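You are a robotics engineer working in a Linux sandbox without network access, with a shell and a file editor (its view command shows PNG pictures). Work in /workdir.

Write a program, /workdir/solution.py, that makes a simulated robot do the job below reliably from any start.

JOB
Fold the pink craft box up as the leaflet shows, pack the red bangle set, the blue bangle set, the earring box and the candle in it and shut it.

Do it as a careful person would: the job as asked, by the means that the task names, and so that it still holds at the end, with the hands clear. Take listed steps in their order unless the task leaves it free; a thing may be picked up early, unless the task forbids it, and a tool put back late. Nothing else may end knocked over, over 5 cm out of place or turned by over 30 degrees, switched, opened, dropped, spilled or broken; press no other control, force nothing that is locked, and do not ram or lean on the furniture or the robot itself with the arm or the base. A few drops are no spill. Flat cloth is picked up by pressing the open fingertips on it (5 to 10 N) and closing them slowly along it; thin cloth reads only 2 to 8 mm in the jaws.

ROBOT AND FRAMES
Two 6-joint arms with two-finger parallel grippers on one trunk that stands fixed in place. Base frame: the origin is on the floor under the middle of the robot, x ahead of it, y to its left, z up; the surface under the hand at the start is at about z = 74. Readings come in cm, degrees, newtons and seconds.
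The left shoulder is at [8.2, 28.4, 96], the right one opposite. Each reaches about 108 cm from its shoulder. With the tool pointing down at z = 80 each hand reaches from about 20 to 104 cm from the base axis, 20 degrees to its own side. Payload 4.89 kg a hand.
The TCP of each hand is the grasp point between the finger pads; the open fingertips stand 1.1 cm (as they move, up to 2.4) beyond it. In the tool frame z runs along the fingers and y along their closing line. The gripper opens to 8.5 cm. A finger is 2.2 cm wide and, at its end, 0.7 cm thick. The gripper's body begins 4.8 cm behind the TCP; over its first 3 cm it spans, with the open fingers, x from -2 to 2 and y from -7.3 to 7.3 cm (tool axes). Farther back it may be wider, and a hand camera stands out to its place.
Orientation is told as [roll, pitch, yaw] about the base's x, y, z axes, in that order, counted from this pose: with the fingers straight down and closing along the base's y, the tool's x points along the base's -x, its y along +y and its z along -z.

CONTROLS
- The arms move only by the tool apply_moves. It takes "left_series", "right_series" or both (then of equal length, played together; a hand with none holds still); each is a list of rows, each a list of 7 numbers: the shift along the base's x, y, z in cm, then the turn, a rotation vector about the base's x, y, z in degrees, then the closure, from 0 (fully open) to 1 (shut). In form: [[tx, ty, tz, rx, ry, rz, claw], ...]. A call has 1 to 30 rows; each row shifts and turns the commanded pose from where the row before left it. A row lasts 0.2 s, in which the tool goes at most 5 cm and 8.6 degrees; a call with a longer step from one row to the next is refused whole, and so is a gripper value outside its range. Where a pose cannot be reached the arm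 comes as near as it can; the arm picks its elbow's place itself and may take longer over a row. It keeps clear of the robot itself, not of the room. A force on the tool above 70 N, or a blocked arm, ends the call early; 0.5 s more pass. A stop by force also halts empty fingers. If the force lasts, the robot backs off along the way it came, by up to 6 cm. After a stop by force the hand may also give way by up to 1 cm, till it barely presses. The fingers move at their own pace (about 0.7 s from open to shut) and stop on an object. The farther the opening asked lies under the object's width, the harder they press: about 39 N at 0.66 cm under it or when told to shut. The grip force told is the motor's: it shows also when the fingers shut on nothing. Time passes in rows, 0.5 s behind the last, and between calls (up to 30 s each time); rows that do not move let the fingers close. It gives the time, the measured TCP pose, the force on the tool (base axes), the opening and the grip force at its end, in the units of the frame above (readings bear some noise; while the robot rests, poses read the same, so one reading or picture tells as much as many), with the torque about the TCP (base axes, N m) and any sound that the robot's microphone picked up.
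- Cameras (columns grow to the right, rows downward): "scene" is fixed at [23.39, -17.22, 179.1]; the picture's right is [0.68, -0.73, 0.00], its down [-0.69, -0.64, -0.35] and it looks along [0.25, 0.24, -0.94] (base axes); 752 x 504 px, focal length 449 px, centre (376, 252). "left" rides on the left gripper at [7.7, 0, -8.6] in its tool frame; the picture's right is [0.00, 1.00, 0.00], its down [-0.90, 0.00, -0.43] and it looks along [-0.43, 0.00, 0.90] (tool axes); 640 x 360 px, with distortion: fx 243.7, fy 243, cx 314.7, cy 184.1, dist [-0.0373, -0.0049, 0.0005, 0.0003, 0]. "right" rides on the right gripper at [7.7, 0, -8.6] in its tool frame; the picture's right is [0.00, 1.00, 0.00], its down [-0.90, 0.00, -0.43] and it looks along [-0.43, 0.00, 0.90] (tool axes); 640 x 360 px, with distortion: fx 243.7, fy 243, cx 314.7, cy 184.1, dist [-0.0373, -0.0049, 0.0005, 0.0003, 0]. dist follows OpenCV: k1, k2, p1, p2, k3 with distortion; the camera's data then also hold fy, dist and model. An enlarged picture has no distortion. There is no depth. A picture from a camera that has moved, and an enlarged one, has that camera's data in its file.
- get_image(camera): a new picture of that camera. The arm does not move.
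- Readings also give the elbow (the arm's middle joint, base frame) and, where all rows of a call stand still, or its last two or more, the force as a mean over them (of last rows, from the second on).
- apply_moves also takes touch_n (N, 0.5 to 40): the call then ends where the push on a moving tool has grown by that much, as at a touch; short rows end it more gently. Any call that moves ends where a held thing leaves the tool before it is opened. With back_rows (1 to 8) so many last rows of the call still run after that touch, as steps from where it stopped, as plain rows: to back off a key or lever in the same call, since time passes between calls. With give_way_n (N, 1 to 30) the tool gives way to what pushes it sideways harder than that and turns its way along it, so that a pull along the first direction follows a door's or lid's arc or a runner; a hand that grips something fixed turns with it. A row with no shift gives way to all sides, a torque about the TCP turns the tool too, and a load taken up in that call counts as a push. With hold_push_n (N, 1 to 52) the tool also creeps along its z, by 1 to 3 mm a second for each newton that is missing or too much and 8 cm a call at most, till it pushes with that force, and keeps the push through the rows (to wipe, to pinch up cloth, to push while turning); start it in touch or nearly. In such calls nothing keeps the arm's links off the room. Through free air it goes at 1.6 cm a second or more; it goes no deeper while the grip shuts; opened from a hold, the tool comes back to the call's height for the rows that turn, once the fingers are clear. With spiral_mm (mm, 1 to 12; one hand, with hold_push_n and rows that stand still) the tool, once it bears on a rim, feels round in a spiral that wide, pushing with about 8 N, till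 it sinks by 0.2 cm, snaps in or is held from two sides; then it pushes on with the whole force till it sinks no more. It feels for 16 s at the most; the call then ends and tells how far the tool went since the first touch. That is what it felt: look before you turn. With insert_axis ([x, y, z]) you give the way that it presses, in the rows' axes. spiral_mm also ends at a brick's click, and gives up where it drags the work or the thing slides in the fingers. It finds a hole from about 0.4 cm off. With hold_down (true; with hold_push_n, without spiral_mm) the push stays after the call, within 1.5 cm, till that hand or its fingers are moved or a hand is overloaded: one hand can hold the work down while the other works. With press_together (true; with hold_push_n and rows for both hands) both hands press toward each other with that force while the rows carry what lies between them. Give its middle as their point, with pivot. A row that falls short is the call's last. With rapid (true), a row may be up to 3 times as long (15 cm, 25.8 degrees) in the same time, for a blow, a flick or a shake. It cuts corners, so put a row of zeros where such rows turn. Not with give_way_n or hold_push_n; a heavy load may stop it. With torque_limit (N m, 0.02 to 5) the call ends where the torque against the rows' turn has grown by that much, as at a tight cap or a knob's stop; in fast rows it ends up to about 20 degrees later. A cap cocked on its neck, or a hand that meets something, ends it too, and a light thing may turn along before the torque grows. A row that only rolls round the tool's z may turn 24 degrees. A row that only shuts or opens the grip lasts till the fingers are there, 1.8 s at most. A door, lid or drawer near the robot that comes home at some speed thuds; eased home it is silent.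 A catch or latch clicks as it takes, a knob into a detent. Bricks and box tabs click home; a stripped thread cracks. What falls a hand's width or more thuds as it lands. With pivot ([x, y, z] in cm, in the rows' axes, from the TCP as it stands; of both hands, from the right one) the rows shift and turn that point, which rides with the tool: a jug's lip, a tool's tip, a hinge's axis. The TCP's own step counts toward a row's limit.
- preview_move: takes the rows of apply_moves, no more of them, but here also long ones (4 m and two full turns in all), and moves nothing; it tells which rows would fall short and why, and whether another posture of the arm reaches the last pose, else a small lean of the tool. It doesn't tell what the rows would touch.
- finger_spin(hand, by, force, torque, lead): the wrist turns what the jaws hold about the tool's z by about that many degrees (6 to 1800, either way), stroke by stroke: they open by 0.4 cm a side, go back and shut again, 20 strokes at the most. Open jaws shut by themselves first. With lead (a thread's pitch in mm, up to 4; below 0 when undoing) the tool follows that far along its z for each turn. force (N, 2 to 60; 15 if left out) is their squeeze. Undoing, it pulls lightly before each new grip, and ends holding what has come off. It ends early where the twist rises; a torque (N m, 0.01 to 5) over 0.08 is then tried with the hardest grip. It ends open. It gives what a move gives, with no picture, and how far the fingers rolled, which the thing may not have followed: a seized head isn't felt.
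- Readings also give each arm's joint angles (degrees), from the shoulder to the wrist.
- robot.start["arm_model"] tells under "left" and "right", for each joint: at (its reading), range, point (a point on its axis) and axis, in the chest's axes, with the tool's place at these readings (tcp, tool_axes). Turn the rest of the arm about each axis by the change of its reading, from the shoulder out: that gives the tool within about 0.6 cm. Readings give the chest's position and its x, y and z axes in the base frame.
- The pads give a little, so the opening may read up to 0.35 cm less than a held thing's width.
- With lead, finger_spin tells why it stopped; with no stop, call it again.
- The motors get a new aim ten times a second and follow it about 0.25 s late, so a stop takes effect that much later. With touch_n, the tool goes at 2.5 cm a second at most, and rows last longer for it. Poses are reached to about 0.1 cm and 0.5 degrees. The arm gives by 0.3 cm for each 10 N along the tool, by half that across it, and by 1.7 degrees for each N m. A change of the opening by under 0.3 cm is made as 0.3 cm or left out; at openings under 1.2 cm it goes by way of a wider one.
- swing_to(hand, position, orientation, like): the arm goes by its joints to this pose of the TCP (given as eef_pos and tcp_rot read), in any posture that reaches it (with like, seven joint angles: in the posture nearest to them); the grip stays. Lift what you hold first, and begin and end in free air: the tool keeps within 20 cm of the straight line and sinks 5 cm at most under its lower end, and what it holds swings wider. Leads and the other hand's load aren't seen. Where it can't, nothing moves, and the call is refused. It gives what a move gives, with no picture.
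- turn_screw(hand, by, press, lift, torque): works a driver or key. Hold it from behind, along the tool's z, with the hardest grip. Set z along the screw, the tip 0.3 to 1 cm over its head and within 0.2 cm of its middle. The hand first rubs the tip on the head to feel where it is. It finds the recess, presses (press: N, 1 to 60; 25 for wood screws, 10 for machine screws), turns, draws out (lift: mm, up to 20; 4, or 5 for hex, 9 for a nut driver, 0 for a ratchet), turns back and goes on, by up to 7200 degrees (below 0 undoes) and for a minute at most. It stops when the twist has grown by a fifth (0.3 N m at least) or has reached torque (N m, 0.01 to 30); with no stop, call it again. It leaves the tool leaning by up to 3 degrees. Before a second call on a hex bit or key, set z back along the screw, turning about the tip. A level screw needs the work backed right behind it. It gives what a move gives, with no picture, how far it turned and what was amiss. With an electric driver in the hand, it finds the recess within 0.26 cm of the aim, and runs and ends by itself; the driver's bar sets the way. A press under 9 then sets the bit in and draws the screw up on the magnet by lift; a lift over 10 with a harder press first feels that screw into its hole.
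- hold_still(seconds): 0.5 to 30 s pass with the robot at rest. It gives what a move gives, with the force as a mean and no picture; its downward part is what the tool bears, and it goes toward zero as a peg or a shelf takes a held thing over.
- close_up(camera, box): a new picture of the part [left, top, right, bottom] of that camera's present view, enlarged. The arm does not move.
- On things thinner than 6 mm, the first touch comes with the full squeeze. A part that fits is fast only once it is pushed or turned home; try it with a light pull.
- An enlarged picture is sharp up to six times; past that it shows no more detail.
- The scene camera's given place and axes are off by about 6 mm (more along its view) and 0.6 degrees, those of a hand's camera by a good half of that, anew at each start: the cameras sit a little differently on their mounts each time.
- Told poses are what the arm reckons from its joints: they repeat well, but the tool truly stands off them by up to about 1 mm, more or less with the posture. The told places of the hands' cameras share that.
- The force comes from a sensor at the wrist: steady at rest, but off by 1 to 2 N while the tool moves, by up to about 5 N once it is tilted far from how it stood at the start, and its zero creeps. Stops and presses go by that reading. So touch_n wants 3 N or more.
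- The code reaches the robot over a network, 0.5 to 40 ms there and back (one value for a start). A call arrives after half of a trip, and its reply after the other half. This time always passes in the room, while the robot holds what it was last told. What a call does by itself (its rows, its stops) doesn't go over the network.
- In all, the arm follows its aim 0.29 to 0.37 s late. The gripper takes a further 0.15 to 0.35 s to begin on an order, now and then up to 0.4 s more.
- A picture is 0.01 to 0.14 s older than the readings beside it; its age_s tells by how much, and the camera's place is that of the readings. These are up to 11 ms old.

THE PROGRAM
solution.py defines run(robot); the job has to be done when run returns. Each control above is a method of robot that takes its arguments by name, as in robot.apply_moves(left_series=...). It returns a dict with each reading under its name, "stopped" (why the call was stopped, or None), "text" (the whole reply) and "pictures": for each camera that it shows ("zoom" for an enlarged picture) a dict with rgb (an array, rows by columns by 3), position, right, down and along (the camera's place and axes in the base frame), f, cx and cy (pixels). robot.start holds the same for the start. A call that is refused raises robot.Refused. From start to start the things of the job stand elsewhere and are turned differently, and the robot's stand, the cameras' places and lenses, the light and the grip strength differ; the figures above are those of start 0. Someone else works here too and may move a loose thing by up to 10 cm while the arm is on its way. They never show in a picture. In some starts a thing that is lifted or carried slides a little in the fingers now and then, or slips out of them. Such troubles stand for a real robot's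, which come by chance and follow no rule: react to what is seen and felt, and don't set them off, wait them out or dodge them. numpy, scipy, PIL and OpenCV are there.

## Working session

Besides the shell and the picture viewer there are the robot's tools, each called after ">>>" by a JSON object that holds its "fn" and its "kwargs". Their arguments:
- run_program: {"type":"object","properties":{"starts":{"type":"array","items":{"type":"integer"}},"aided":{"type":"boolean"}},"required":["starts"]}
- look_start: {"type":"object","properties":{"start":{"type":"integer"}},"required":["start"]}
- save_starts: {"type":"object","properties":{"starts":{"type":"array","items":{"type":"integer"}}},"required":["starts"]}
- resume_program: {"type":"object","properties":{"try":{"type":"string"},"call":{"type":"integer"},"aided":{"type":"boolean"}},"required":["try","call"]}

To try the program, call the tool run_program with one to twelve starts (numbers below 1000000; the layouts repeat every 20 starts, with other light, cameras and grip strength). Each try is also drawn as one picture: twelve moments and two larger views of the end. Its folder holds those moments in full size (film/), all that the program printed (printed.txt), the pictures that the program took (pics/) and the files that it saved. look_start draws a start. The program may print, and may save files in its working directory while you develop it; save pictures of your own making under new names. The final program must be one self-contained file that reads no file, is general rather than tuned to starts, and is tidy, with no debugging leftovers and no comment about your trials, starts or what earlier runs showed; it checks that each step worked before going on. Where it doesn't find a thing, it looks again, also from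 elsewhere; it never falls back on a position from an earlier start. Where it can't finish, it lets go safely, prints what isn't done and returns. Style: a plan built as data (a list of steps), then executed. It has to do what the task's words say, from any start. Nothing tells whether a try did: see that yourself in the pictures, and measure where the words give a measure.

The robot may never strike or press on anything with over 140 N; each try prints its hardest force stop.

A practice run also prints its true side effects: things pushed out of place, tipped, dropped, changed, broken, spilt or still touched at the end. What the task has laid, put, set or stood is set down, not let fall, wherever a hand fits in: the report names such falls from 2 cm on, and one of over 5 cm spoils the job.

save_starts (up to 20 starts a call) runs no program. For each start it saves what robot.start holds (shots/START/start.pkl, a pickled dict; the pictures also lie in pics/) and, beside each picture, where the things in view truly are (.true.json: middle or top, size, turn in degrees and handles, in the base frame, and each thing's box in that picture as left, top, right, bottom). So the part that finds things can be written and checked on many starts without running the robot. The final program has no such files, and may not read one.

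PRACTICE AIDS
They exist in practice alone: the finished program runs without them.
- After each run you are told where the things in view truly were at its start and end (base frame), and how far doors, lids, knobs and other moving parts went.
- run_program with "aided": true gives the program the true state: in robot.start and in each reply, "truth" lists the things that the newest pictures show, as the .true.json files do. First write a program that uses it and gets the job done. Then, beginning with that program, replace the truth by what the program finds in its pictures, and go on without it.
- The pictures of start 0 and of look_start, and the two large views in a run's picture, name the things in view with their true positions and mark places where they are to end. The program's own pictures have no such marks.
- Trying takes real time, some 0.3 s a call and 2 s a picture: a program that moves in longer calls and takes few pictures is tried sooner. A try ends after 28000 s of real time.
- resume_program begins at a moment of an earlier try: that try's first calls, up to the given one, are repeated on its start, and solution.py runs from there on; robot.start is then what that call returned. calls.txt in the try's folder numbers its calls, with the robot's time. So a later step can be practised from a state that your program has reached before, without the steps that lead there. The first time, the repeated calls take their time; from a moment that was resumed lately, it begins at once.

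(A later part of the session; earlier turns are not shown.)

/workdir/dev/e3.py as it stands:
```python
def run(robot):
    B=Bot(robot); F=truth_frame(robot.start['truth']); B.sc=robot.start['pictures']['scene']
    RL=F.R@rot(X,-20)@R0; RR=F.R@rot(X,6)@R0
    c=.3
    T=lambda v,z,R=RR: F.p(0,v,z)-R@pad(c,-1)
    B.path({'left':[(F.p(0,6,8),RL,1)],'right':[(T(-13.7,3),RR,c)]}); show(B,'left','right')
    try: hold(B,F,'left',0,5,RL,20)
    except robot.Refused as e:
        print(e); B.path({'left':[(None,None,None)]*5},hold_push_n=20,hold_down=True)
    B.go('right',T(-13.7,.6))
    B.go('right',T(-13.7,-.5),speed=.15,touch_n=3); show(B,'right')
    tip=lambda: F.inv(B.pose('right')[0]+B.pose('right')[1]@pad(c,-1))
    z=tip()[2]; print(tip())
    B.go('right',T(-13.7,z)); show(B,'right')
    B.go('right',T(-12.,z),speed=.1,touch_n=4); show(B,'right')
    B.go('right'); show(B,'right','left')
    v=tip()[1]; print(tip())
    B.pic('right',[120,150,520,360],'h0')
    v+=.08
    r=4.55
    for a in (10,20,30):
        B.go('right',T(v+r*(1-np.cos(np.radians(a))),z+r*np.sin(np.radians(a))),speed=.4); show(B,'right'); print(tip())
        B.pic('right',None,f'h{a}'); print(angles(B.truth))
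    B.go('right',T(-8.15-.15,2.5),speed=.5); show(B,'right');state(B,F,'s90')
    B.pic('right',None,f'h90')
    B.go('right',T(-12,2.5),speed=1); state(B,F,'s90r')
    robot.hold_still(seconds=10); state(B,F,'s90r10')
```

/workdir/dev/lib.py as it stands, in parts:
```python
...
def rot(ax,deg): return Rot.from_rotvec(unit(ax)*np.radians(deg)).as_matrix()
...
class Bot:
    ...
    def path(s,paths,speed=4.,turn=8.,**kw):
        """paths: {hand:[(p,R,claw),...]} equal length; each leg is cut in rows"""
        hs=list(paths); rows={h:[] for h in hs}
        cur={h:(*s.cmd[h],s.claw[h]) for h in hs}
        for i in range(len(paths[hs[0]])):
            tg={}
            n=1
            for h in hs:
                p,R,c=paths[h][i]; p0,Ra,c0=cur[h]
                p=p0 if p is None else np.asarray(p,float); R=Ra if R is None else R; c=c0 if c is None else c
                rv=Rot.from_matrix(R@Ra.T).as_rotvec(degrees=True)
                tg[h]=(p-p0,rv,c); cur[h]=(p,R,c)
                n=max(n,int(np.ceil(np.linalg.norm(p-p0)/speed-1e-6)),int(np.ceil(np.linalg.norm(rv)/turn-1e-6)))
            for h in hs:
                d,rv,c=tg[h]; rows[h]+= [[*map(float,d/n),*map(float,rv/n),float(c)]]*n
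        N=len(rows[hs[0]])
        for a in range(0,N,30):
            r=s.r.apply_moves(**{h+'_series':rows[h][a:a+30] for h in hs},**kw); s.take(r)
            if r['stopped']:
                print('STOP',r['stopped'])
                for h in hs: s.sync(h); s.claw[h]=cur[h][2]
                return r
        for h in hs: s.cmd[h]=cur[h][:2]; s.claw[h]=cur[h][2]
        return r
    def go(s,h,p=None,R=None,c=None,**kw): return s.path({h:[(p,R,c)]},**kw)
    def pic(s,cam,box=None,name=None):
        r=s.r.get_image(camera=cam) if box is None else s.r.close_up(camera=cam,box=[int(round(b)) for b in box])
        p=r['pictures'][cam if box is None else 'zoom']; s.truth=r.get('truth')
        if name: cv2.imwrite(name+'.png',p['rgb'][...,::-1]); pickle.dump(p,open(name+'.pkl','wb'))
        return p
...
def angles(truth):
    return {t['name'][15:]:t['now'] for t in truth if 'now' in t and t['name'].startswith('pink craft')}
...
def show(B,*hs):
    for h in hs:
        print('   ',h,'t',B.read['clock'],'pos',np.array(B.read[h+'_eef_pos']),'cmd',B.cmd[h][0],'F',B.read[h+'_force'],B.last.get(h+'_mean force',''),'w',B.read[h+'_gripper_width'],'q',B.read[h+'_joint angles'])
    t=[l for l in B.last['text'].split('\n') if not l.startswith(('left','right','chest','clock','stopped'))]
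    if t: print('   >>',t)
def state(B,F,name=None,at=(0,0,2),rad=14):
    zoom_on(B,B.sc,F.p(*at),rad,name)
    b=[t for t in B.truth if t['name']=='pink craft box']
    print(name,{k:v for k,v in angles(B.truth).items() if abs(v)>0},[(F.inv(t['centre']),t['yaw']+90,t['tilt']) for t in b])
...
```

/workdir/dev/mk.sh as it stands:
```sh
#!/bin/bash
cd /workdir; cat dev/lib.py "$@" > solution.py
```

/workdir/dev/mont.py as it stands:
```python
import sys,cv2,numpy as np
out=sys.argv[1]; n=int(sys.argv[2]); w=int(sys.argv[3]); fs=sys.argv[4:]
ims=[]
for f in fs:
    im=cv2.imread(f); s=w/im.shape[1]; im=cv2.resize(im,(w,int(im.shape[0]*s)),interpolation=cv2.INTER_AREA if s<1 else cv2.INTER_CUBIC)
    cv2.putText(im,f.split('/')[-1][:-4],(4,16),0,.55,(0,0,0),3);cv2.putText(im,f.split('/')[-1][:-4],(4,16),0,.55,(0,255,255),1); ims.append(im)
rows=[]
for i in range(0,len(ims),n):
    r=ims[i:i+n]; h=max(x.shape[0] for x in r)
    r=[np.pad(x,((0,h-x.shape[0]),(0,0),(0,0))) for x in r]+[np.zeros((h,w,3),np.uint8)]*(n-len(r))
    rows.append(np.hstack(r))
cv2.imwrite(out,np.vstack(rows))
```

>>> {"fn": "run_program", "kwargs": {"starts": [5], "aided": true}}

```text
start 5: the program ran to its end; ended at 32 s after 23 calls; force stops 0; side effects: craft box is still touched; picture: runs/007_start5/film.png
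truly, at the start (base frame, cm): pink craft box middle [49.8, -9.0, 74.1], turned -87.0 degrees; bangle set middle [35.6, 11.1, 74.9], turned -89.0 degrees; pink craft box inside top [50.0, -9.0, 74.3], turned -87.0 degrees; bangle set middle [57.1, -31.7, 74.9], turned 58.0 degrees; earring box middle [67.0, 12.1, 74.9], turned -125.0 degrees; candle middle [45.9, -32.7, 74.9], turned 6.0 degrees; pearl coil middle [60.6, -48.4, 74.5], turned 170.0 degrees; pink craft box left back ear middle [58.5, 1.9, 74.1], turned to 0.0 degrees (shut 90.0, open 0.0); pink craft box left lid wing middle [67.8, 1.4, 74.1], turned to 0.0 degrees (shut 90.0, open 0.0); pearl coil middle [54.0, -48.4, 74.5], turned 40.0 degrees; pink craft box left side middle [49.2, 1.4, 74.1], turned to 0.0 degrees (shut 90.0, open 0.0); pearl coil middle [60.6, -55.0, 74.5], turned -80.0 degrees; pearl coil middle [54.0, -55.0, 74.5], turned -150.0 degrees; pearl coil middle [47.4, -48.4, 74.5], turned 110.0 degrees; pink craft box right back ear middle [59.8, -18.8, 74.1], turned to 0.0 degrees (shut 90.0, open 0.0); pink craft box back wall middle [59.2, -8.5, 74.1], turned to -0.0 degrees (shut 90.0, open 0.0)
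truly, at the end (base frame, cm): pink craft box middle [49.8, -9.0, 74.1], turned -87.0 degrees; bangle set middle [35.6, 11.1, 74.9], turned -89.0 degrees; pink craft box inside top [50.0, -9.0, 74.3], turned -87.0 degrees; bangle set middle [57.1, -31.7, 74.9], turned 58.0 degrees; earring box middle [67.0, 12.1, 74.9], turned -125.0 degrees; candle middle [45.9, -32.7, 74.9], turned 6.0 degrees; pink craft box right side middle [50.4, -19.4, 74.2], turned to 0.3 degrees (shut 90.0, open 0.0); pink craft box left side middle [49.2, 1.4, 74.1], turned to 0.1 degrees (shut 90.0, open 0.0); pink craft box right back ear middle [59.8, -18.9, 74.2], turned to 0.0 degrees (shut 90.0, open 0.0); pink craft box left back ear middle [58.6, 1.9, 74.2], turned to 0.1 degrees (shut 90.0, open 0.0); pink craft box right front ear middle [40.8, -20.0, 74.2], turned to -0.0 degrees (shut 90.0, open 0.0); pink craft box left front ear middle [39.6, 0.8, 74.2], turned to 0.0 degrees (shut 90.0, open 0.0); pink craft box back wall middle [59.2, -8.5, 74.1], turned to 0.1 degrees (shut 90.0, open 0.0); pink craft box front wall middle [40.4, -9.6, 74.2], turned to 0.0 degrees (shut 90.0, open 0.0); pink craft box wall top middle [37.8, -9.7, 74.2], turned to -0.0 degrees (shut 90.0, open 0.0); pink craft box inner wall middle [35.3, -9.9, 74.2], turned to -0.0 degrees (shut 90.0, open 0.0)
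truly, parts that move: pink craft box left back ear turns from 90 (shut) to 0 (open) degrees: 0 at the start, 0 to 0.1 on the way, 0.1 at the end; pink craft box left lid wing turns from 90 (shut) to 0 (open) degrees: 0 at the start, 0 to 0 on the way, 0 at the end; pink craft box left side turns from 90 (shut) to 0 (open) degrees: 0 at the start, 0 to 0.1 on the way, 0.1 at the end; pink craft box right back ear turns from 90 (shut) to 0 (open) degrees: 0 at the start, 0 to 0.1 on the way, 0 at the end; pink craft box back wall turns from 90 (shut) to 0 (open) degrees: -0 at the start, -0 to 0.1 on the way, 0.1 at the end; pink craft box right side turns from 90 (shut) to 0 (open) degrees: 0 at the start, 0 to 0.3 on the way, 0.3 at the end; pink craft box right front ear turns from 90 (shut) to 0 (open) degrees: -0 at the start, -0 to -0 on the way, -0 at the end; pink craft box left front ear turns from 90 (shut) to 0 (open) degrees: -0 at the start, -0 to -0 on the way, 0 at the end
.4, 151.9, 84.1, 4.9]
[ -0.06 -13.64   0.12]
    right t 10.1 pos [ 50.4  -19.94  76.29] cmd [ 50.37 -19.91  76.28] F [-0.4, -0.7, 0.4]  w 5.93 q [7.7, 24.8, 0.0, 126.4, 151.8, 84.0, 4.8]
STOP stopped in row 15 (right hand): the force on the tool changed by as much as was asked; the commanded pose now lies on the row's line, as far along as the tool got
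    right t 13.6 pos [ 50.25 -18.84  76.27] cmd [ 50.25 -18.84  76.27] F [0.2, -2.9, 0.5]  w 5.97 q [9.1, 25.1, 0.0, 125.8, 151.8, 84.2, 6.2]
    right t 14.4 pos [ 50.25 -18.85  76.27] cmd [ 50.25 -18.84  76.27] F [0.0, -2.9, 0.5] [0.21, -2.89, 0.41] w 5.97 q [9.1, 25.1, 0.0, 125.9, 151.8, 84.2, 6.2]
    left t 14.4 pos [49.53 -3.24 76.61] cmd [49.52 -3.24 76.72] F [-3.3, 2.1, 19.4] [-3.49, 2.26, 19.7] w 0.0 q [26.8, 35.2, 0.0, 112.7, 158.2, 72.4, 31.1]
[ -0.06 -12.63   0.11]
    right t 15.7 pos [ 50.36 -18.67  77.1 ] cmd [ 50.31 -18.7   77.07] F [-0.2, -0.7, 0.3]  w 5.93 q [9.2, 24.1, 0.0, 125.4, 150.3, 84.1, 6.3]
[  0.05 -12.46   0.94]
{'right side': 0.3, 'left side': 0.1, 'right back ear': 0.1, 'right front ear': -0.0, 'left back ear': 0.1, 'left front ear': 0.0, 'back wall': 0.1, 'front wall': 0.0, 'wall top': -0.0, 'inner wall': -0.0}
    right t 16.7 pos [ 50.32 -18.47  77.8 ] cmd [ 50.3  -18.5   77.84] F [-0.1, -0.7, 0.0]  w 5.93 q [9.5, 23.1, 0.0, 125.2, 149.2, 84.1, 6.6]
[  0.02 -12.26   1.64]
{'right side': 0.3, 'left side': 0.1, 'right back ear': 0.1, 'right front ear': -0.0, 'left back ear': 0.1, 'left front ear': 0.0, 'back wall': 0.1, 'front wall': 0.0, 'wall top': -0.0, 'inner wall': -0.0}
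    right t 17.8 pos [ 50.31 -18.11  78.53] cmd [ 50.28 -18.16  78.56] F [-0.4, -0.6, 0.4]  w 5.93 q [9.9, 22.3, 0.0, 124.8, 147.9, 84.1, 7.1]
[  0.03 -11.9    2.37]
{'right side': 0.3, 'left side': 0.1, 'right back ear': 0.1, 'left back ear': 0.1, 'right front ear': -0.0, 'left front ear': 0.0, 'back wall': 0.1, 'front wall': 0.0, 'wall top': -0.0, 'inner wall': -0.0}
    right t 20.0 pos [ 50.11 -14.42  78.63] cmd [ 50.09 -14.52  78.66] F [-0.3, -0.9, 0.0]  w 5.93 q [14.3, 23.7, 0.0, 122.2, 147.2, 84.2, 11.4]
s90 {'left side': 0.1, 'right side': 0.3, 'left back ear': 0.1, 'back wall': 0.1, 'right back ear': 0.1} [(array([0. , 0. , 0.1]), 3.0, 0)]
s90r {'right side': 0.3, 'left side': 0.1, 'right back ear': 0.1, 'left back ear': 0.1, 'back wall': 0.1} [(array([0. , 0. , 0.1]), 3.0, 0)]
s90r10 {'right side': 0.3, 'left side': 0.1, 'left back ear': 0.1, 'back wall': 0.1} [(array([0. , 0. , 0.1]), 3.0, 0)]
```

```bash
cd /workdir; python3 - <<'E'
s=open('dev/e3.py').read()
a=s.index("    v+=.08"); b=s.index("    B.go('right',T(-8.15-.15")
s=s[:a]+'''    v+=.3
    B.go('right',T(v,z)); show(B,'right'); print(tip())
    r=4.55
    for a in (3,6,10,15,20,30,45):
        B.go('right',T(v+r*(1-np.cos(np.radians(a))),z+r*np.sin(np.radians(a))),speed=.15); show(B,'right'); print(tip())
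        B.pic('right',None,f'h{a}'); print(angles(B.truth)['right side'])
'''+s[b:]
open('dev/e3.py','w').write(s)
E
dev/mk.sh dev/e3.py
```

```text
(no output)
```

>>> {"fn": "run_program", "kwargs": {"starts": [5], "aided": true}}

```text
start 5: the program ran to its end; ended at 38 s after 32 calls; force stops 0; side effects: craft box is still touched; picture: runs/008_start5/film.png
truly, at the start (base frame, cm): pink craft box middle [49.8, -9.0, 74.1], turned -87.0 degrees; bangle set middle [35.6, 11.1, 74.9], turned -89.0 degrees; pink craft box inside top [50.0, -9.0, 74.3], turned -87.0 degrees; bangle set middle [57.1, -31.7, 74.9], turned 58.0 degrees; earring box middle [67.0, 12.1, 74.9], turned -125.0 degrees; candle middle [45.9, -32.7, 74.9], turned 6.0 degrees; pearl coil middle [60.6, -48.4, 74.5], turned 170.0 degrees; pink craft box left back ear middle [58.5, 1.9, 74.1], turned to 0.0 degrees (shut 90.0, open 0.0); pink craft box left lid wing middle [67.8, 1.4, 74.1], turned to 0.0 degrees (shut 90.0, open 0.0); pearl coil middle [54.0, -48.4, 74.5], turned 40.0 degrees; pink craft box left side middle [49.2, 1.4, 74.1], turned to 0.0 degrees (shut 90.0, open 0.0); pearl coil middle [60.6, -55.0, 74.5], turned -80.0 degrees; pearl coil middle [54.0, -55.0, 74.5], turned -150.0 degrees; pearl coil middle [47.4, -48.4, 74.5], turned 110.0 degrees; pink craft box right back ear middle [59.8, -18.8, 74.1], turned to 0.0 degrees (shut 90.0, open 0.0); pink craft box back wall middle [59.2, -8.5, 74.1], turned to -0.0 degrees (shut 90.0, open 0.0)
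truly, at the end (base frame, cm): pink craft box middle [49.8, -9.0, 74.1], turned -87.0 degrees; bangle set middle [35.6, 11.1, 74.9], turned -89.0 degrees; pink craft box inside top [50.0, -9.0, 74.3], turned -87.0 degrees; bangle set middle [57.1, -31.7, 74.9], turned 58.0 degrees; earring box middle [67.0, 12.1, 74.9], turned -125.0 degrees; candle middle [45.9, -32.7, 74.9], turned 6.0 degrees; pink craft box right side middle [50.4, -19.4, 74.2], turned to 0.0 degrees (shut 90.0, open 0.0); pink craft box left side middle [49.2, 1.4, 74.1], turned to 0.1 degrees (shut 90.0, open 0.0); pink craft box right back ear middle [59.8, -18.9, 74.1], turned to 0.0 degrees (shut 90.0, open 0.0); pink craft box left back ear middle [58.6, 1.9, 74.2], turned to 0.1 degrees (shut 90.0, open 0.0); pink craft box right front ear middle [40.8, -20.0, 74.2], turned to -0.0 degrees (shut 90.0, open 0.0); pink craft box left front ear middle [39.6, 0.8, 74.2], turned to 0.0 degrees (shut 90.0, open 0.0); pink craft box back wall middle [59.2, -8.5, 74.1], turned to 0.1 degrees (shut 90.0, open 0.0); pink craft box front wall middle [40.4, -9.6, 74.2], turned to 0.0 degrees (shut 90.0, open 0.0); pink craft box wall top middle [37.8, -9.7, 74.2], turned to -0.0 degrees (shut 90.0, open 0.0); pink craft box inner wall middle [35.3, -9.9, 74.2], turned to -0.0 degrees (shut 90.0, open 0.0)
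truly, parts that move: pink craft box left back ear turns from 90 (shut) to 0 (open) degrees: 0 at the start, 0 to 0.1 on the way, 0.1 at the end; pink craft box left lid wing turns from 90 (shut) to 0 (open) degrees: 0 at the start, 0 to 0 on the way, 0 at the end; pink craft box left side turns from 90 (shut) to 0 (open) degrees: 0 at the start, 0 to 0.1 on the way, 0.1 at the end; pink craft box right back ear turns from 90 (shut) to 0 (open) degrees: 0 at the start, 0 to 0 on the way, 0 at the end; pink craft box back wall turns from 90 (shut) to 0 (open) degrees: -0 at the start, -0 to 0.1 on the way, 0.1 at the end; pink craft box right side turns from 90 (shut) to 0 (open) degrees: 0 at the start, 0 to 0 on the way, 0 at the end; pink craft box right front ear turns from 90 (shut) to 0 (open) degrees: -0 at the start, -0 to -0 on the way, -0 at the end; pink craft box left front ear turns from 90 (shut) to 0 (open) degrees: -0 at the start, -0 to -0 on the way, 0 at the end
 q [7.7, 24.8, 0.0, 126.3, 151.6, 84.0, 4.7]
STOP stopped in row 9 (right hand): the force on the tool changed by as much as was asked; the commanded pose now lies on the row's line, as far along as the tool got
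    right t 12.4 pos [ 50.29 -19.29  76.28] cmd [ 50.29 -19.29  76.28] F [-0.3, -0.6, 0.0]  w 5.93 q [8.5, 25.0, 0.0, 126.0, 151.5, 84.0, 5.5]
    right t 13.2 pos [ 50.29 -19.29  76.28] cmd [ 50.29 -19.29  76.28] F [-0.2, -0.8, -0.1] [-0.35, -0.89, 0.04] w 5.93 q [8.5, 25.0, 0.0, 126.0, 151.5, 84.0, 5.5]
    left t 13.2 pos [49.51 -3.29 76.6 ] cmd [49.5  -3.29 76.73] F [-3.9, 1.7, 19.2] [-3.9, 1.82, 19.24] w 0.0 q [26.9, 35.2, 0.0, 112.7, 158.3, 72.4, 31.1]
[ -0.04 -13.07   0.12]
    right t 14.1 pos [ 50.32 -19.02  76.25] cmd [ 50.32 -18.99  76.25] F [-1.0, -1.0, 1.0]  w 5.97 q [8.9, 25.2, 0.0, 125.8, 151.5, 84.2, 5.9]
[ -0.01 -12.81   0.09]
    right t 15.1 pos [ 50.32 -18.98  76.52] cmd [ 50.32 -18.98  76.49] F [-0.9, -0.5, -0.3]  w 5.93 q [8.8, 24.8, 0.0, 125.7, 151.0, 84.0, 5.8]
[ -0.   -12.76   0.36]
0.0
    right t 16.1 pos [ 50.31 -18.97  76.65] cmd [ 50.32 -18.96  76.73] F [-0.7, -0.1, -0.6]  w 5.93 q [8.9, 24.6, 0.0, 125.7, 150.8, 84.0, 5.8]
[ -0.01 -12.75   0.49]
0.0
    right t 17.4 pos [ 50.33 -18.96  76.96] cmd [ 50.32 -18.92  77.04] F [-0.5, -0.3, 0.6]  w 5.93 q [8.9, 24.2, 0.0, 125.6, 150.3, 84.0, 5.9]
[  0.01 -12.75   0.8 ]
0.0
    right t 18.6 pos [ 50.33 -18.85  77.33] cmd [ 50.32 -18.83  77.43] F [-0.1, -0.5, 0.5]  w 5.93 q [9.0, 23.7, 0.0, 125.4, 149.6, 84.0, 6.0]
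[  0.01 -12.64   1.17]
0.0
    right t 19.9 pos [ 50.28 -18.73  77.71] cmd [ 50.31 -18.71  77.81] F [-0.5, -0.8, 0.1]  w 5.93 q [9.2, 23.1, 0.0, 125.3, 149.1, 84.0, 6.1]
[ -0.03 -12.51   1.55]
0.0
    right t 21.7 pos [ 50.29 -18.39  78.49] cmd [ 50.29 -18.38  78.53] F [0.2, -0.3, -0.1]  w 5.93 q [9.6, 22.2, 0.0, 124.9, 147.7, 84.0, 6.6]
[  0.   -12.17   2.33]
0.0
    right t 24.0 pos [ 50.34 -17.69  79.41] cmd [ 50.25 -17.66  79.47] F [-1.6, -0.7, 0.4]  w 5.93 q [10.4, 21.3, 0.0, 124.1, 146.0, 84.1, 7.4]
[  0.08 -11.48   3.25]
0.0
    right t 26.0 pos [ 50.14 -14.57  78.64] cmd [ 50.09 -14.52  78.66] F [-0.5, -0.2, 0.0]  w 5.93 q [14.1, 23.6, 0.0, 122.2, 146.9, 84.1, 11.1]
s90 {'left side': 0.1, 'left back ear': 0.1, 'back wall': 0.1} [(array([0. , 0. , 0.1]), 3.0, 0)]
s90r {'left side': 0.1, 'left back ear': 0.1, 'back wall': 0.1} [(array([0. , 0. , 0.1]), 3.0, 0)]
s90r10 {'left side': 0.1, 'left back ear': 0.1, 'back wall': 0.1} [(array([0. , 0. , 0.1]), 3.0, 0)]
```

```bash
cd /workdir; python3 - <<'E'
s=open('dev/e3.py').read()
s=s.replace("z=tip()[2]; print(tip())","z=tip()[2]+.06; print(tip())")
s=s.replace("B.go('right',T(-12.,z),speed=.1,touch_n=4)","B.go('right',T(-12.6,z),speed=.2)")
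s=s.replace("v=tip()[1]; print(tip())","v=-12.6; print(tip())")
open('dev/e3.py','w').write(s)
s=open('dev/lib.py').read()
s=s.replace(""",'q',B.read[h+'_joint angles'])""",")")
s=s.replace("print('STOP',r['stopped'])","print('STOP',r['stopped'][:70])")
open('dev/lib.py','w').write(s)
E
dev/mk.sh dev/e3.py
```

```text
(no output)
```

>>> {"fn": "run_program", "kwargs": {"starts": [5], "aided": true}}

```text
start 5: the program ran to its end; ended at 38 s after 32 calls; force stops 0; side effects: craft box is still touched; picture: runs/009_start5/film.png
truly, at the start (base frame, cm): pink craft box middle [49.8, -9.0, 74.1], turned -87.0 degrees; bangle set middle [35.6, 11.1, 74.9], turned -89.0 degrees; pink craft box inside top [50.0, -9.0, 74.3], turned -87.0 degrees; bangle set middle [57.1, -31.7, 74.9], turned 58.0 degrees; earring box middle [67.0, 12.1, 74.9], turned -125.0 degrees; candle middle [45.9, -32.7, 74.9], turned 6.0 degrees; pearl coil middle [60.6, -48.4, 74.5], turned 170.0 degrees; pink craft box left back ear middle [58.5, 1.9, 74.1], turned to 0.0 degrees (shut 90.0, open 0.0); pink craft box left lid wing middle [67.8, 1.4, 74.1], turned to 0.0 degrees (shut 90.0, open 0.0); pearl coil middle [54.0, -48.4, 74.5], turned 40.0 degrees; pink craft box left side middle [49.2, 1.4, 74.1], turned to 0.0 degrees (shut 90.0, open 0.0); pearl coil middle [60.6, -55.0, 74.5], turned -80.0 degrees; pearl coil middle [54.0, -55.0, 74.5], turned -150.0 degrees; pearl coil middle [47.4, -48.4, 74.5], turned 110.0 degrees; pink craft box right back ear middle [59.8, -18.8, 74.1], turned to 0.0 degrees (shut 90.0, open 0.0); pink craft box back wall middle [59.2, -8.5, 74.1], turned to -0.0 degrees (shut 90.0, open 0.0)
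truly, at the end (base frame, cm): pink craft box middle [49.8, -9.0, 74.1], turned -87.0 degrees; bangle set middle [35.6, 11.1, 74.9], turned -89.0 degrees; pink craft box inside top [50.0, -9.0, 74.3], turned -87.0 degrees; bangle set middle [57.1, -31.7, 74.9], turned 58.0 degrees; earring box middle [67.0, 12.1, 74.9], turned -125.0 degrees; candle middle [45.9, -32.7, 74.9], turned 6.0 degrees; pink craft box right side middle [50.4, -19.4, 74.2], turned to 0.0 degrees (shut 90.0, open 0.0); pink craft box left side middle [49.2, 1.4, 74.1], turned to 0.1 degrees (shut 90.0, open 0.0); pink craft box right back ear middle [59.8, -18.9, 74.2], turned to 0.1 degrees (shut 90.0, open 0.0); pink craft box left back ear middle [58.6, 1.9, 74.2], turned to 0.1 degrees (shut 90.0, open 0.0); pink craft box right front ear middle [40.8, -20.0, 74.2], turned to 0.0 degrees (shut 90.0, open 0.0); pink craft box left front ear middle [39.6, 0.8, 74.2], turned to 0.0 degrees (shut 90.0, open 0.0); pink craft box back wall middle [59.3, -8.5, 74.1], turned to 0.1 degrees (shut 90.0, open 0.0); pink craft box front wall middle [40.4, -9.6, 74.2], turned to 0.0 degrees (shut 90.0, open 0.0); pink craft box wall top middle [37.8, -9.7, 74.2], turned to -0.0 degrees (shut 90.0, open 0.0); pink craft box inner wall middle [35.3, -9.9, 74.2], turned to -0.0 degrees (shut 90.0, open 0.0)
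truly, parts that move: pink craft box left back ear turns from 90 (shut) to 0 (open) degrees: 0 at the start, 0 to 0.1 on the way, 0.1 at the end; pink craft box left lid wing turns from 90 (shut) to 0 (open) degrees: 0 at the start, 0 to 0 on the way, 0 at the end; pink craft box left side turns from 90 (shut) to 0 (open) degrees: 0 at the start, 0 to 0.1 on the way, 0.1 at the end; pink craft box right back ear turns from 90 (shut) to 0 (open) degrees: 0 at the start, 0 to 0.1 on the way, 0.1 at the end; pink craft box back wall turns from 90 (shut) to 0 (open) degrees: -0 at the start, -0 to 0.1 on the way, 0.1 at the end; pink craft box right side turns from 90 (shut) to 0 (open) degrees: 0 at the start, 0 to 0 on the way, 0 at the end; pink craft box right front ear turns from 90 (shut) to 0 (open) degrees: -0 at the start, -0 to -0 on the way, 0 at the end; pink craft box left front ear turns from 90 (shut) to 0 (open) degrees: -0 at the start, -0 to -0 on the way, 0 at the end
    left t 2.5 pos [49.52 -3.12 81.96] cmd [49.49 -3.01 82.  ] F [0.1, 0.1, 0.2]  w 0.0
    right t 2.5 pos [ 50.39 -19.93  79.18] cmd [ 50.37 -19.91  79.16] F [-0.8, -1.1, 0.3]  w 5.93
STOP stopped in row 7 (left hand): the force on the tool changed by as much
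    left t 6.8 pos [49.51 -3.24 76.63] cmd [49.52 -3.24 76.74] F [-4.2, 2.3, 19.4] [-3.38, 2.32, 16.08] w 0.0
STOP stopped in row 6 (right hand): the force on the tool changed by as muc
    right t 9.3 pos [ 50.32 -19.87  76.26] cmd [ 50.32 -19.87  76.26] F [-0.4, 0.1, 1.1]  w 5.93
[ -0.04 -13.66   0.11]
    right t 10.1 pos [ 50.4  -19.96  76.27] cmd [ 50.37 -19.91  76.33] F [-0.2, -0.9, 0.4]  w 5.93
    right t 11.9 pos [ 50.33 -18.86  76.36] cmd [ 50.31 -18.82  76.33] F [-0.7, -1.6, -0.1]  w 5.97
    right t 12.7 pos [ 50.34 -18.86  76.37] cmd [ 50.31 -18.82  76.33] F [-0.6, -1.0, -0.3] [-0.8, -1.2, -0.05] w 5.93
    left t 12.7 pos [49.52 -3.25 76.63] cmd [49.52 -3.24 76.74] F [-4.0, 2.1, 19.3] [-3.83, 2.26, 19.51] w 0.0
[  0.03 -12.65   0.22]
    right t 13.6 pos [ 50.33 -18.64  76.45] cmd [ 50.3  -18.52  76.33] F [-0.9, -3.6, 4.8]  w 6.0
[  0.03 -12.44   0.31]
    right t 14.6 pos [ 50.29 -18.59  76.53] cmd [ 50.3  -18.51  76.57] F [-0.7, -0.9, 0.2]  w 5.93
[  0.   -12.38   0.38]
0.0
    right t 15.7 pos [ 50.35 -18.61  76.8 ] cmd [ 50.3  -18.49  76.81] F [-0.5, -0.8, 0.5]  w 5.93
[  0.05 -12.4    0.65]
0.0
    right t 16.9 pos [ 50.38 -18.47  77.09] cmd [ 50.3  -18.45  77.12] F [-0.8, -0.2, 0.7]  w 5.93
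[  0.09 -12.27   0.94]
0.0
    right t 18.2 pos [ 50.29 -18.45  77.43] cmd [ 50.29 -18.36  77.51] F [-1.0, -0.7, 0.5]  w 5.93
[  0.   -12.24   1.28]
0.0
    right t 19.4 pos [ 50.35 -18.35  77.83] cmd [ 50.28 -18.24  77.89] F [-0.5, -0.5, 0.1]  w 5.93
[  0.07 -12.14   1.68]
0.0
    right t 21.2 pos [ 50.31 -17.95  78.53] cmd [ 50.27 -17.91  78.6 ] F [-0.9, -1.1, -0.3]  w 5.93
[  0.05 -11.74   2.38]
0.0
    right t 23.5 pos [ 50.28 -17.25  79.53] cmd [ 50.23 -17.19  79.55] F [-0.7, -0.9, 0.4]  w 5.93
[  0.06 -11.04   3.38]
0.0
    right t 25.4 pos [ 50.19 -14.57  78.63] cmd [ 50.09 -14.52  78.66] F [-0.9, -0.4, 0.8]  w 5.93
s90 {'left side': 0.1, 'left back ear': 0.1, 'back wall': 0.1, 'right back ear': 0.1} [(array([0. , 0. , 0.1]), 3.0, 0)]
s90r {'left side': 0.1, 'right back ear': 0.1, 'left back ear': 0.1, 'back wall': 0.1} [(array([0. , 0. , 0.1]), 3.0, 0)]
s90r10 {'left side': 0.1, 'right back ear': 0.1, 'left back ear': 0.1, 'back wall': 0.1} [(array([0. , 0. , 0.1]), 3.0, 0)]
```

```bash
cd /workdir; python3 - <<'E'
s=open('dev/e3.py').read()
s=s.replace("z=tip()[2]+.06; print(tip())","z=tip()[2]-.03; print(tip())")
s=s.replace("rot(X,6)","rot(X,4.5)")
s=s.replace("B.pic('right',[120,150,520,360],'h0')","B.pic('right',[200,200,320,290],'h0')")
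open('dev/e3.py','w').write(s)
E
dev/mk.sh dev/e3.py
```

```text
(no output)
```

>>> {"fn": "run_program", "kwargs": {"starts": [5], "aided": true}}

```text
start 5: the program ran to its end; ended at 37 s after 32 calls; force stops 0; side effects: craft box is still touched; picture: runs/010_start5/film.png
truly, at the start (base frame, cm): pink craft box middle [49.8, -9.0, 74.1], turned -87.0 degrees; bangle set middle [35.6, 11.1, 74.9], turned -89.0 degrees; pink craft box inside top [50.0, -9.0, 74.3], turned -87.0 degrees; bangle set middle [57.1, -31.7, 74.9], turned 58.0 degrees; earring box middle [67.0, 12.1, 74.9], turned -125.0 degrees; candle middle [45.9, -32.7, 74.9], turned 6.0 degrees; pearl coil middle [60.6, -48.4, 74.5], turned 170.0 degrees; pink craft box left back ear middle [58.5, 1.9, 74.1], turned to 0.0 degrees (shut 90.0, open 0.0); pink craft box left lid wing middle [67.8, 1.4, 74.1], turned to 0.0 degrees (shut 90.0, open 0.0); pearl coil middle [54.0, -48.4, 74.5], turned 40.0 degrees; pink craft box left side middle [49.2, 1.4, 74.1], turned to 0.0 degrees (shut 90.0, open 0.0); pearl coil middle [60.6, -55.0, 74.5], turned -80.0 degrees; pearl coil middle [54.0, -55.0, 74.5], turned -150.0 degrees; pearl coil middle [47.4, -48.4, 74.5], turned 110.0 degrees; pink craft box right back ear middle [59.8, -18.8, 74.1], turned to 0.0 degrees (shut 90.0, open 0.0); pink craft box back wall middle [59.2, -8.5, 74.1], turned to -0.0 degrees (shut 90.0, open 0.0)
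truly, at the end (base frame, cm): pink craft box middle [49.8, -9.0, 74.1], turned -87.0 degrees; bangle set middle [35.6, 11.1, 74.9], turned -89.0 degrees; pink craft box inside top [50.0, -9.0, 74.3], turned -87.0 degrees; bangle set middle [57.1, -31.7, 74.9], turned 58.0 degrees; earring box middle [67.0, 12.1, 74.9], turned -125.0 degrees; candle middle [45.9, -32.7, 74.9], turned 6.0 degrees; pink craft box right side middle [50.4, -19.4, 74.2], turned to 0.0 degrees (shut 90.0, open 0.0); pink craft box left side middle [49.2, 1.4, 74.1], turned to 0.1 degrees (shut 90.0, open 0.0); pink craft box right back ear middle [59.8, -18.9, 74.2], turned to 0.0 degrees (shut 90.0, open 0.0); pink craft box left back ear middle [58.6, 1.9, 74.2], turned to 0.1 degrees (shut 90.0, open 0.0); pink craft box right front ear middle [40.8, -20.0, 74.2], turned to 0.0 degrees (shut 90.0, open 0.0); pink craft box left front ear middle [39.6, 0.8, 74.2], turned to 0.0 degrees (shut 90.0, open 0.0); pink craft box back wall middle [59.2, -8.5, 74.1], turned to 0.1 degrees (shut 90.0, open 0.0); pink craft box front wall middle [40.4, -9.6, 74.2], turned to 0.0 degrees (shut 90.0, open 0.0); pink craft box wall top middle [37.8, -9.7, 74.2], turned to -0.0 degrees (shut 90.0, open 0.0); pink craft box inner wall middle [35.3, -9.8, 74.2], turned to -0.0 degrees (shut 90.0, open 0.0)
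truly, parts that move: pink craft box left back ear turns from 90 (shut) to 0 (open) degrees: 0 at the start, 0 to 0.1 on the way, 0.1 at the end; pink craft box left lid wing turns from 90 (shut) to 0 (open) degrees: 0 at the start, 0 to 0 on the way, 0 at the end; pink craft box left side turns from 90 (shut) to 0 (open) degrees: 0 at the start, 0 to 0.1 on the way, 0.1 at the end; pink craft box right back ear turns from 90 (shut) to 0 (open) degrees: 0 at the start, 0 to 0 on the way, 0 at the end; pink craft box back wall turns from 90 (shut) to 0 (open) degrees: -0 at the start, -0 to 0.1 on the way, 0.1 at the end; pink craft box right side turns from 90 (shut) to 0 (open) degrees: 0 at the start, 0 to 14.1 on the way, 0 at the end; pink craft box right front ear turns from 90 (shut) to 0 (open) degrees: -0 at the start, -0 to -0 on the way, 0 at the end; pink craft box left front ear turns from 90 (shut) to 0 (open) degrees: -0 at the start, -0 to -0 on the way, 0 at the end
    left t 2.5 pos [49.44 -3.09 81.98] cmd [49.49 -3.01 82.  ] F [-0.1, 0.4, 0.3]  w 0.0
    right t 2.5 pos [ 50.4  -19.95  79.09] cmd [ 50.37 -19.86  79.09] F [-0.5, -1.0, 0.5]  w 5.93
STOP stopped in row 7 (left hand): the force on the tool changed by as much
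    left t 6.9 pos [49.5  -3.26 76.61] cmd [49.5  -3.28 76.73] F [-3.8, 2.1, 19.7] [-3.19, 2.16, 16.3] w 0.0
STOP stopped in row 6 (right hand): the force on the tool changed by as muc
    right t 9.3 pos [ 50.33 -19.88  76.19] cmd [ 50.33 -19.88  76.19] F [-0.6, 0.0, 0.8]  w 5.93
[ -0.05 -13.72   0.1 ]
    right t 10.1 pos [ 50.38 -19.87  76.17] cmd [ 50.37 -19.86  76.16] F [-1.5, -0.1, 2.7]  w 5.97
    right t 11.9 pos [ 50.39 -18.82  76.15] cmd [ 50.31 -18.76  76.16] F [-0.1, -1.2, 1.7]  w 5.97
    right t 12.7 pos [ 50.39 -18.82  76.14] cmd [ 50.31 -18.76  76.16] F [0.6, -1.2, 1.9] [0.22, -1.22, 2.01] w 5.97
    left t 12.7 pos [49.51 -3.27 76.61] cmd [49.5  -3.28 76.73] F [-3.5, 2.2, 19.5] [-3.63, 2.07, 19.6] w 0.0
[  0.07 -12.67   0.06]
    right t 13.6 pos [ 50.38 -18.73  76.14] cmd [ 50.3  -18.46  76.16] F [0.9, -7.4, -0.4]  w 6.04
[  0.06 -12.59   0.07]
    right t 14.6 pos [ 50.38 -18.72  76.34] cmd [ 50.3  -18.45  76.4 ] F [1.6, -7.2, -0.7]  w 6.04
[  0.07 -12.58   0.27]
2.6
    right t 15.7 pos [ 50.37 -18.72  76.58] cmd [ 50.29 -18.44  76.64] F [0.8, -7.1, -0.3]  w 6.04
[  0.05 -12.58   0.51]
5.5
    right t 16.9 pos [ 50.37 -18.67  76.82] cmd [ 50.29 -18.39  76.96] F [0.8, -6.6, -0.9]  w 6.04
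[  0.05 -12.52   0.74]
8.7
    right t 18.1 pos [ 50.35 -18.58  77.23] cmd [ 50.29 -18.31  77.34] F [0.9, -8.9, -2.4]  w 6.04
[  0.04 -12.44   1.16]
14.1
    right t 19.4 pos [ 50.37 -18.23  77.66] cmd [ 50.28 -18.19  77.72] F [0.0, -0.7, -0.6]  w 5.93
[  0.08 -12.08   1.57]
0.0
    right t 21.2 pos [ 50.31 -17.86  78.36] cmd [ 50.26 -17.85  78.44] F [-1.1, -1.1, -0.2]  w 5.93
[  0.04 -11.7    2.27]
0.0
    right t 23.5 pos [ 50.35 -17.2   79.32] cmd [ 50.23 -17.13  79.38] F [-1.1, -1.2, 0.3]  w 5.93
[  0.11 -11.05   3.23]
0.0
    right t 25.4 pos [ 50.2  -14.48  78.58] cmd [ 50.09 -14.47  78.59] F [-1.0, -0.8, 0.6]  w 5.93
s90 {'left side': 0.1, 'left back ear': 0.1, 'back wall': 0.1} [(array([0. , 0. , 0.1]), 3.0, 0)]
s90r {'left side': 0.1, 'left back ear': 0.1, 'back wall': 0.1} [(array([0. , 0. , 0.1]), 3.0, 0)]
s90r10 {'left side': 0.1, 'left back ear': 0.1, 'back wall': 0.1} [(array([0. , 0. , 0.1]), 3.0, 0)]
```

```bash
cd /workdir; python3 - <<'E'
s=open('dev/e3.py').read()
s=s.replace("v+=.3","v+=.55").replace("0,5,RL,20","0,5,RL,32")
a=s.index("    for a in (3,6")
s=s[:a]+'''    r=4.55-.55
    for a in (5,10,15,20,25,30,40,50,60):
        B.go('right',T(v+r*(1-np.cos(np.radians(a))),z+r*np.sin(np.radians(a))),speed=.15); B.path({'right':[(None,None,None)]*4}); show(B,'right'); print(tip())
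        B.pic('right',None,f'h{a}'); print(angles(B.truth)['right side'])
    B.go('right',T(-12.5,4),speed=1); state(B,F,'s60r')
    robot.hold_still(seconds=10); state(B,F,'s60r10')
    B.go('right',T(-13,.5),speed=1); 
    B.go('right',T(-10,1.5),speed=.5); show(B,'right');state(B,F,'s50')
    B.go('right',T(-8.3,2.5),speed=.5); show(B,'right');state(B,F,'s90')
    B.pic('right',None,f'h90')
    B.go('right',T(-11,2.5),speed=1); state(B,F,'s90r')
    robot.hold_still(seconds=10); state(B,F,'s90r10')
    B.go('right',T(-6.3,2.5),speed=.5); show(B,'right');state(B,F,'s130')
    B.go('right',T(-10,2.5),speed=1); state(B,F,'s130r')
    robot.hold_still(seconds=30); state(B,F,'s130r30')
'''
open('dev/e3.py','w').write(s)
E
dev/mk.sh dev/e3.py
```

```text
(no output)
```

>>> {"fn": "run_program", "kwargs": {"starts": [5], "aided": true}}

```text
start 5: the program ran to its end; ended at 102 s after 58 calls; force stops 0; side effects: craft box is still touched; craft box right side is still touched; picture: runs/011_start5/film.png
truly, at the start (base frame, cm): pink craft box middle [49.8, -9.0, 74.1], turned -87.0 degrees; bangle set middle [35.6, 11.1, 74.9], turned -89.0 degrees; pink craft box inside top [50.0, -9.0, 74.3], turned -87.0 degrees; bangle set middle [57.1, -31.7, 74.9], turned 58.0 degrees; earring box middle [67.0, 12.1, 74.9], turned -125.0 degrees; candle middle [45.9, -32.7, 74.9], turned 6.0 degrees; pearl coil middle [60.6, -48.4, 74.5], turned 170.0 degrees; pink craft box left back ear middle [58.5, 1.9, 74.1], turned to 0.0 degrees (shut 90.0, open 0.0); pink craft box left lid wing middle [67.8, 1.4, 74.1], turned to 0.0 degrees (shut 90.0, open 0.0); pearl coil middle [54.0, -48.4, 74.5], turned 40.0 degrees; pink craft box left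 side middle [49.2, 1.4, 74.1], turned to 0.0 degrees (shut 90.0, open 0.0); pearl coil middle [60.6, -55.0, 74.5], turned -80.0 degrees; pearl coil middle [54.0, -55.0, 74.5], turned -150.0 degrees; pearl coil middle [47.4, -48.4, 74.5], turned 110.0 degrees; pink craft box right back ear middle [59.8, -18.8, 74.1], turned to 0.0 degrees (shut 90.0, open 0.0); pink craft box back wall middle [59.2, -8.5, 74.1], turned to -0.0 degrees (shut 90.0, open 0.0)
truly, at the end (base frame, cm): pink craft box middle [50.0, -9.0, 74.1], turned -87.0 degrees; bangle set middle [35.6, 11.1, 74.9], turned -89.0 degrees; pink craft box inside top [50.1, -9.0, 74.3], turned -87.0 degrees; bangle set middle [57.1, -31.7, 74.9], turned 58.0 degrees; earring box middle [67.0, 12.1, 74.9], turned -125.0 degrees; candle middle [45.9, -32.7, 74.9], turned 6.0 degrees; pink craft box right side middle [50.5, -18.1, 76.2], turned to 65.4 degrees (shut 90.0, open 0.0); pink craft box left side middle [49.4, 1.4, 74.2], turned to 0.2 degrees (shut 90.0, open 0.0); pink craft box right back ear middle [59.8, -17.5, 76.2], turned to 0.0 degrees (shut 90.0, open 0.0); pink craft box right front ear middle [40.8, -18.6, 76.2], turned to -0.0 degrees (shut 90.0, open 0.0); pink craft box left back ear middle [58.7, 1.9, 74.2], turned to 0.1 degrees (shut 90.0, open 0.0); pink craft box left front ear middle [39.7, 0.8, 74.2], turned to 0.0 degrees (shut 90.0, open 0.0); pink craft box back wall middle [59.4, -8.4, 74.1], turned to 0.1 degrees (shut 90.0, open 0.0); pink craft box front wall middle [40.5, -9.5, 74.2], turned to 0.0 degrees (shut 90.0, open 0.0); pink craft box wall top middle [38.0, -9.7, 74.2], turned to -0.0 degrees (shut 90.0, open 0.0); pink craft box inner wall middle [35.4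, -9.8, 74.2], turned to -0.0 degrees (shut 90.0, open 0.0)
truly, parts that move: pink craft box left back ear turns from 90 (shut) to 0 (open) degrees: 0 at the start, 0 to 0.1 on the way, 0.1 at the end; pink craft box left lid wing turns from 90 (shut) to 0 (open) degrees: 0 at the start, 0 to 0 on the way, 0 at the end; pink craft box left side turns from 90 (shut) to 0 (open) degrees: 0 at the start, 0 to 0.2 on the way, 0.2 at the end; pink craft box right back ear turns from 90 (shut) to 0 (open) degrees: 0 at the start, 0 to 0 on the way, 0 at the end; pink craft box back wall turns from 90 (shut) to 0 (open) degrees: -0 at the start, -0 to 0.1 on the way, 0.1 at the end; pink craft box right side turns from 90 (shut) to 0 (open) degrees: 0 at the start, 0 to 126.4 on the way, 65.4 at the end; pink craft box right front ear turns from 90 (shut) to 0 (open) degrees: -0 at the start, -0 to -0 on the way, -0 at the end; pink craft box left front ear turns from 90 (shut) to 0 (open) degrees: -0 at the start, -0 to -0 on the way, 0 at the end
[0.84, -15.54, 0.15] w 6.19
[  0.03 -12.38   0.8 ]
9.9
    right t 21.5 pos [ 50.32 -18.42  77.19] cmd [ 50.28 -18.07  77.19] F [0.8, -14.8, -0.3] [0.94, -14.98, -0.4] w 6.16
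[  0.03 -12.29   1.14]
14.4
    right t 24.2 pos [ 50.34 -18.33  77.54] cmd [ 50.27 -17.97  77.52] F [-0.7, -13.5, 0.0] [-0.84, -13.89, 0.09] w 6.16
[  0.05 -12.2    1.49]
18.8
    right t 26.8 pos [ 50.34 -18.17  77.84] cmd [ 50.26 -17.84  77.85] F [0.7, -12.8, 1.2] [0.77, -12.94, 1.01] w 6.16
[  0.07 -12.04   1.79]
23.2
    right t 29.4 pos [ 50.33 -18.03  78.18] cmd [ 50.25 -17.68  78.15] F [0.5, -11.9, 1.1] [0.56, -11.84, 1.21] w 6.12
[  0.07 -11.9    2.13]
27.8
    right t 32.5 pos [ 50.33 -17.63  78.77] cmd [ 50.23 -17.28  78.73] F [-2.3, -11.8, 4.3] [-2.2, -11.73, 3.94] w 6.16
[  0.08 -11.51   2.72]
36.8
    right t 35.5 pos [ 50.28 -17.03  79.41] cmd [ 50.21 -16.78  79.22] F [0.4, -10.3, 5.4] [0.54, -10.57, 5.51] w 6.12
[  0.06 -10.9    3.36]
48.0
    right t 38.5 pos [ 50.25 -16.48  79.81] cmd [ 50.18 -16.21  79.62] F [-1.6, -9.9, 8.0] [-1.27, -9.94, 7.96] w 6.16
[  0.06 -10.36   3.77]
56.6
s60r {'right side': 27.4, 'left side': 0.1, 'left back ear': 0.1, 'back wall': 0.1} [(array([0.11, 0.09, 0.1 ]), 3.0, 0)]
s60r10 {'right side': 27.3, 'left side': 0.1, 'left back ear': 0.1, 'back wall': 0.1} [(array([0.11, 0.09, 0.1 ]), 3.0, 0)]
    right t 53.8 pos [ 50.29 -16.28  77.69] cmd [ 50.18 -16.16  77.59] F [-0.4, -6.2, 2.5]  w 6.04
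s50 {'right side': 61.3, 'left side': 0.1, 'left back ear': 0.1, 'back wall': 0.1} [(array([0.11, 0.09, 0.1 ]), 3.0, 0)]
    right t 55.3 pos [ 50.16 -14.55  78.43] cmd [ 50.09 -14.47  78.59] F [0.7, -5.9, -3.5]  w 6.0
s90 {'right side': 85.4, 'left side': 0.1, 'left back ear': 0.1, 'back wall': 0.1} [(array([0.11, 0.09, 0.1 ]), 3.0, 0)]
s90r {'right side': 50.7, 'left side': 0.1, 'left back ear': 0.1, 'back wall': 0.1} [(array([0.11, 0.09, 0.1 ]), 3.0, 0)]
s90r10 {'right side': 50.6, 'left side': 0.1, 'left back ear': 0.1, 'back wall': 0.1} [(array([ 0.1 , -0.01,  0.1 ]), 3.0, 0)]
    right t 69.8 pos [ 50.14 -12.68  78.53] cmd [ 49.98 -12.47  78.59] F [0.7, -8.8, -0.3]  w 6.0
s130 {'right side': 126.4, 'left side': 0.1, 'left back ear': 0.1, 'back wall': 0.1} [(array([ 0.1 , -0.01,  0.1 ]), 3.0, 0)]
s130r {'right side': 65.2, 'left side': 0.1, 'left back ear': 0.1, 'back wall': 0.1} [(array([ 0.1 , -0.01,  0.1 ]), 3.0, 0)]
s130r30 {'right side': 65.4, 'left side': 0.2, 'left back ear': 0.1, 'back wall': 0.1} [(array([ 0.2 , -0.01,  0.1 ]), 3.0, 0)]
```

```bash
cd /workdir; d=runs/011_start5; python3 dev/mont.py pics/m.png 2 700 $d/h0.png $d/h30.png $d/h90.png $d/s130r.png
```

```text
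(no output)
```

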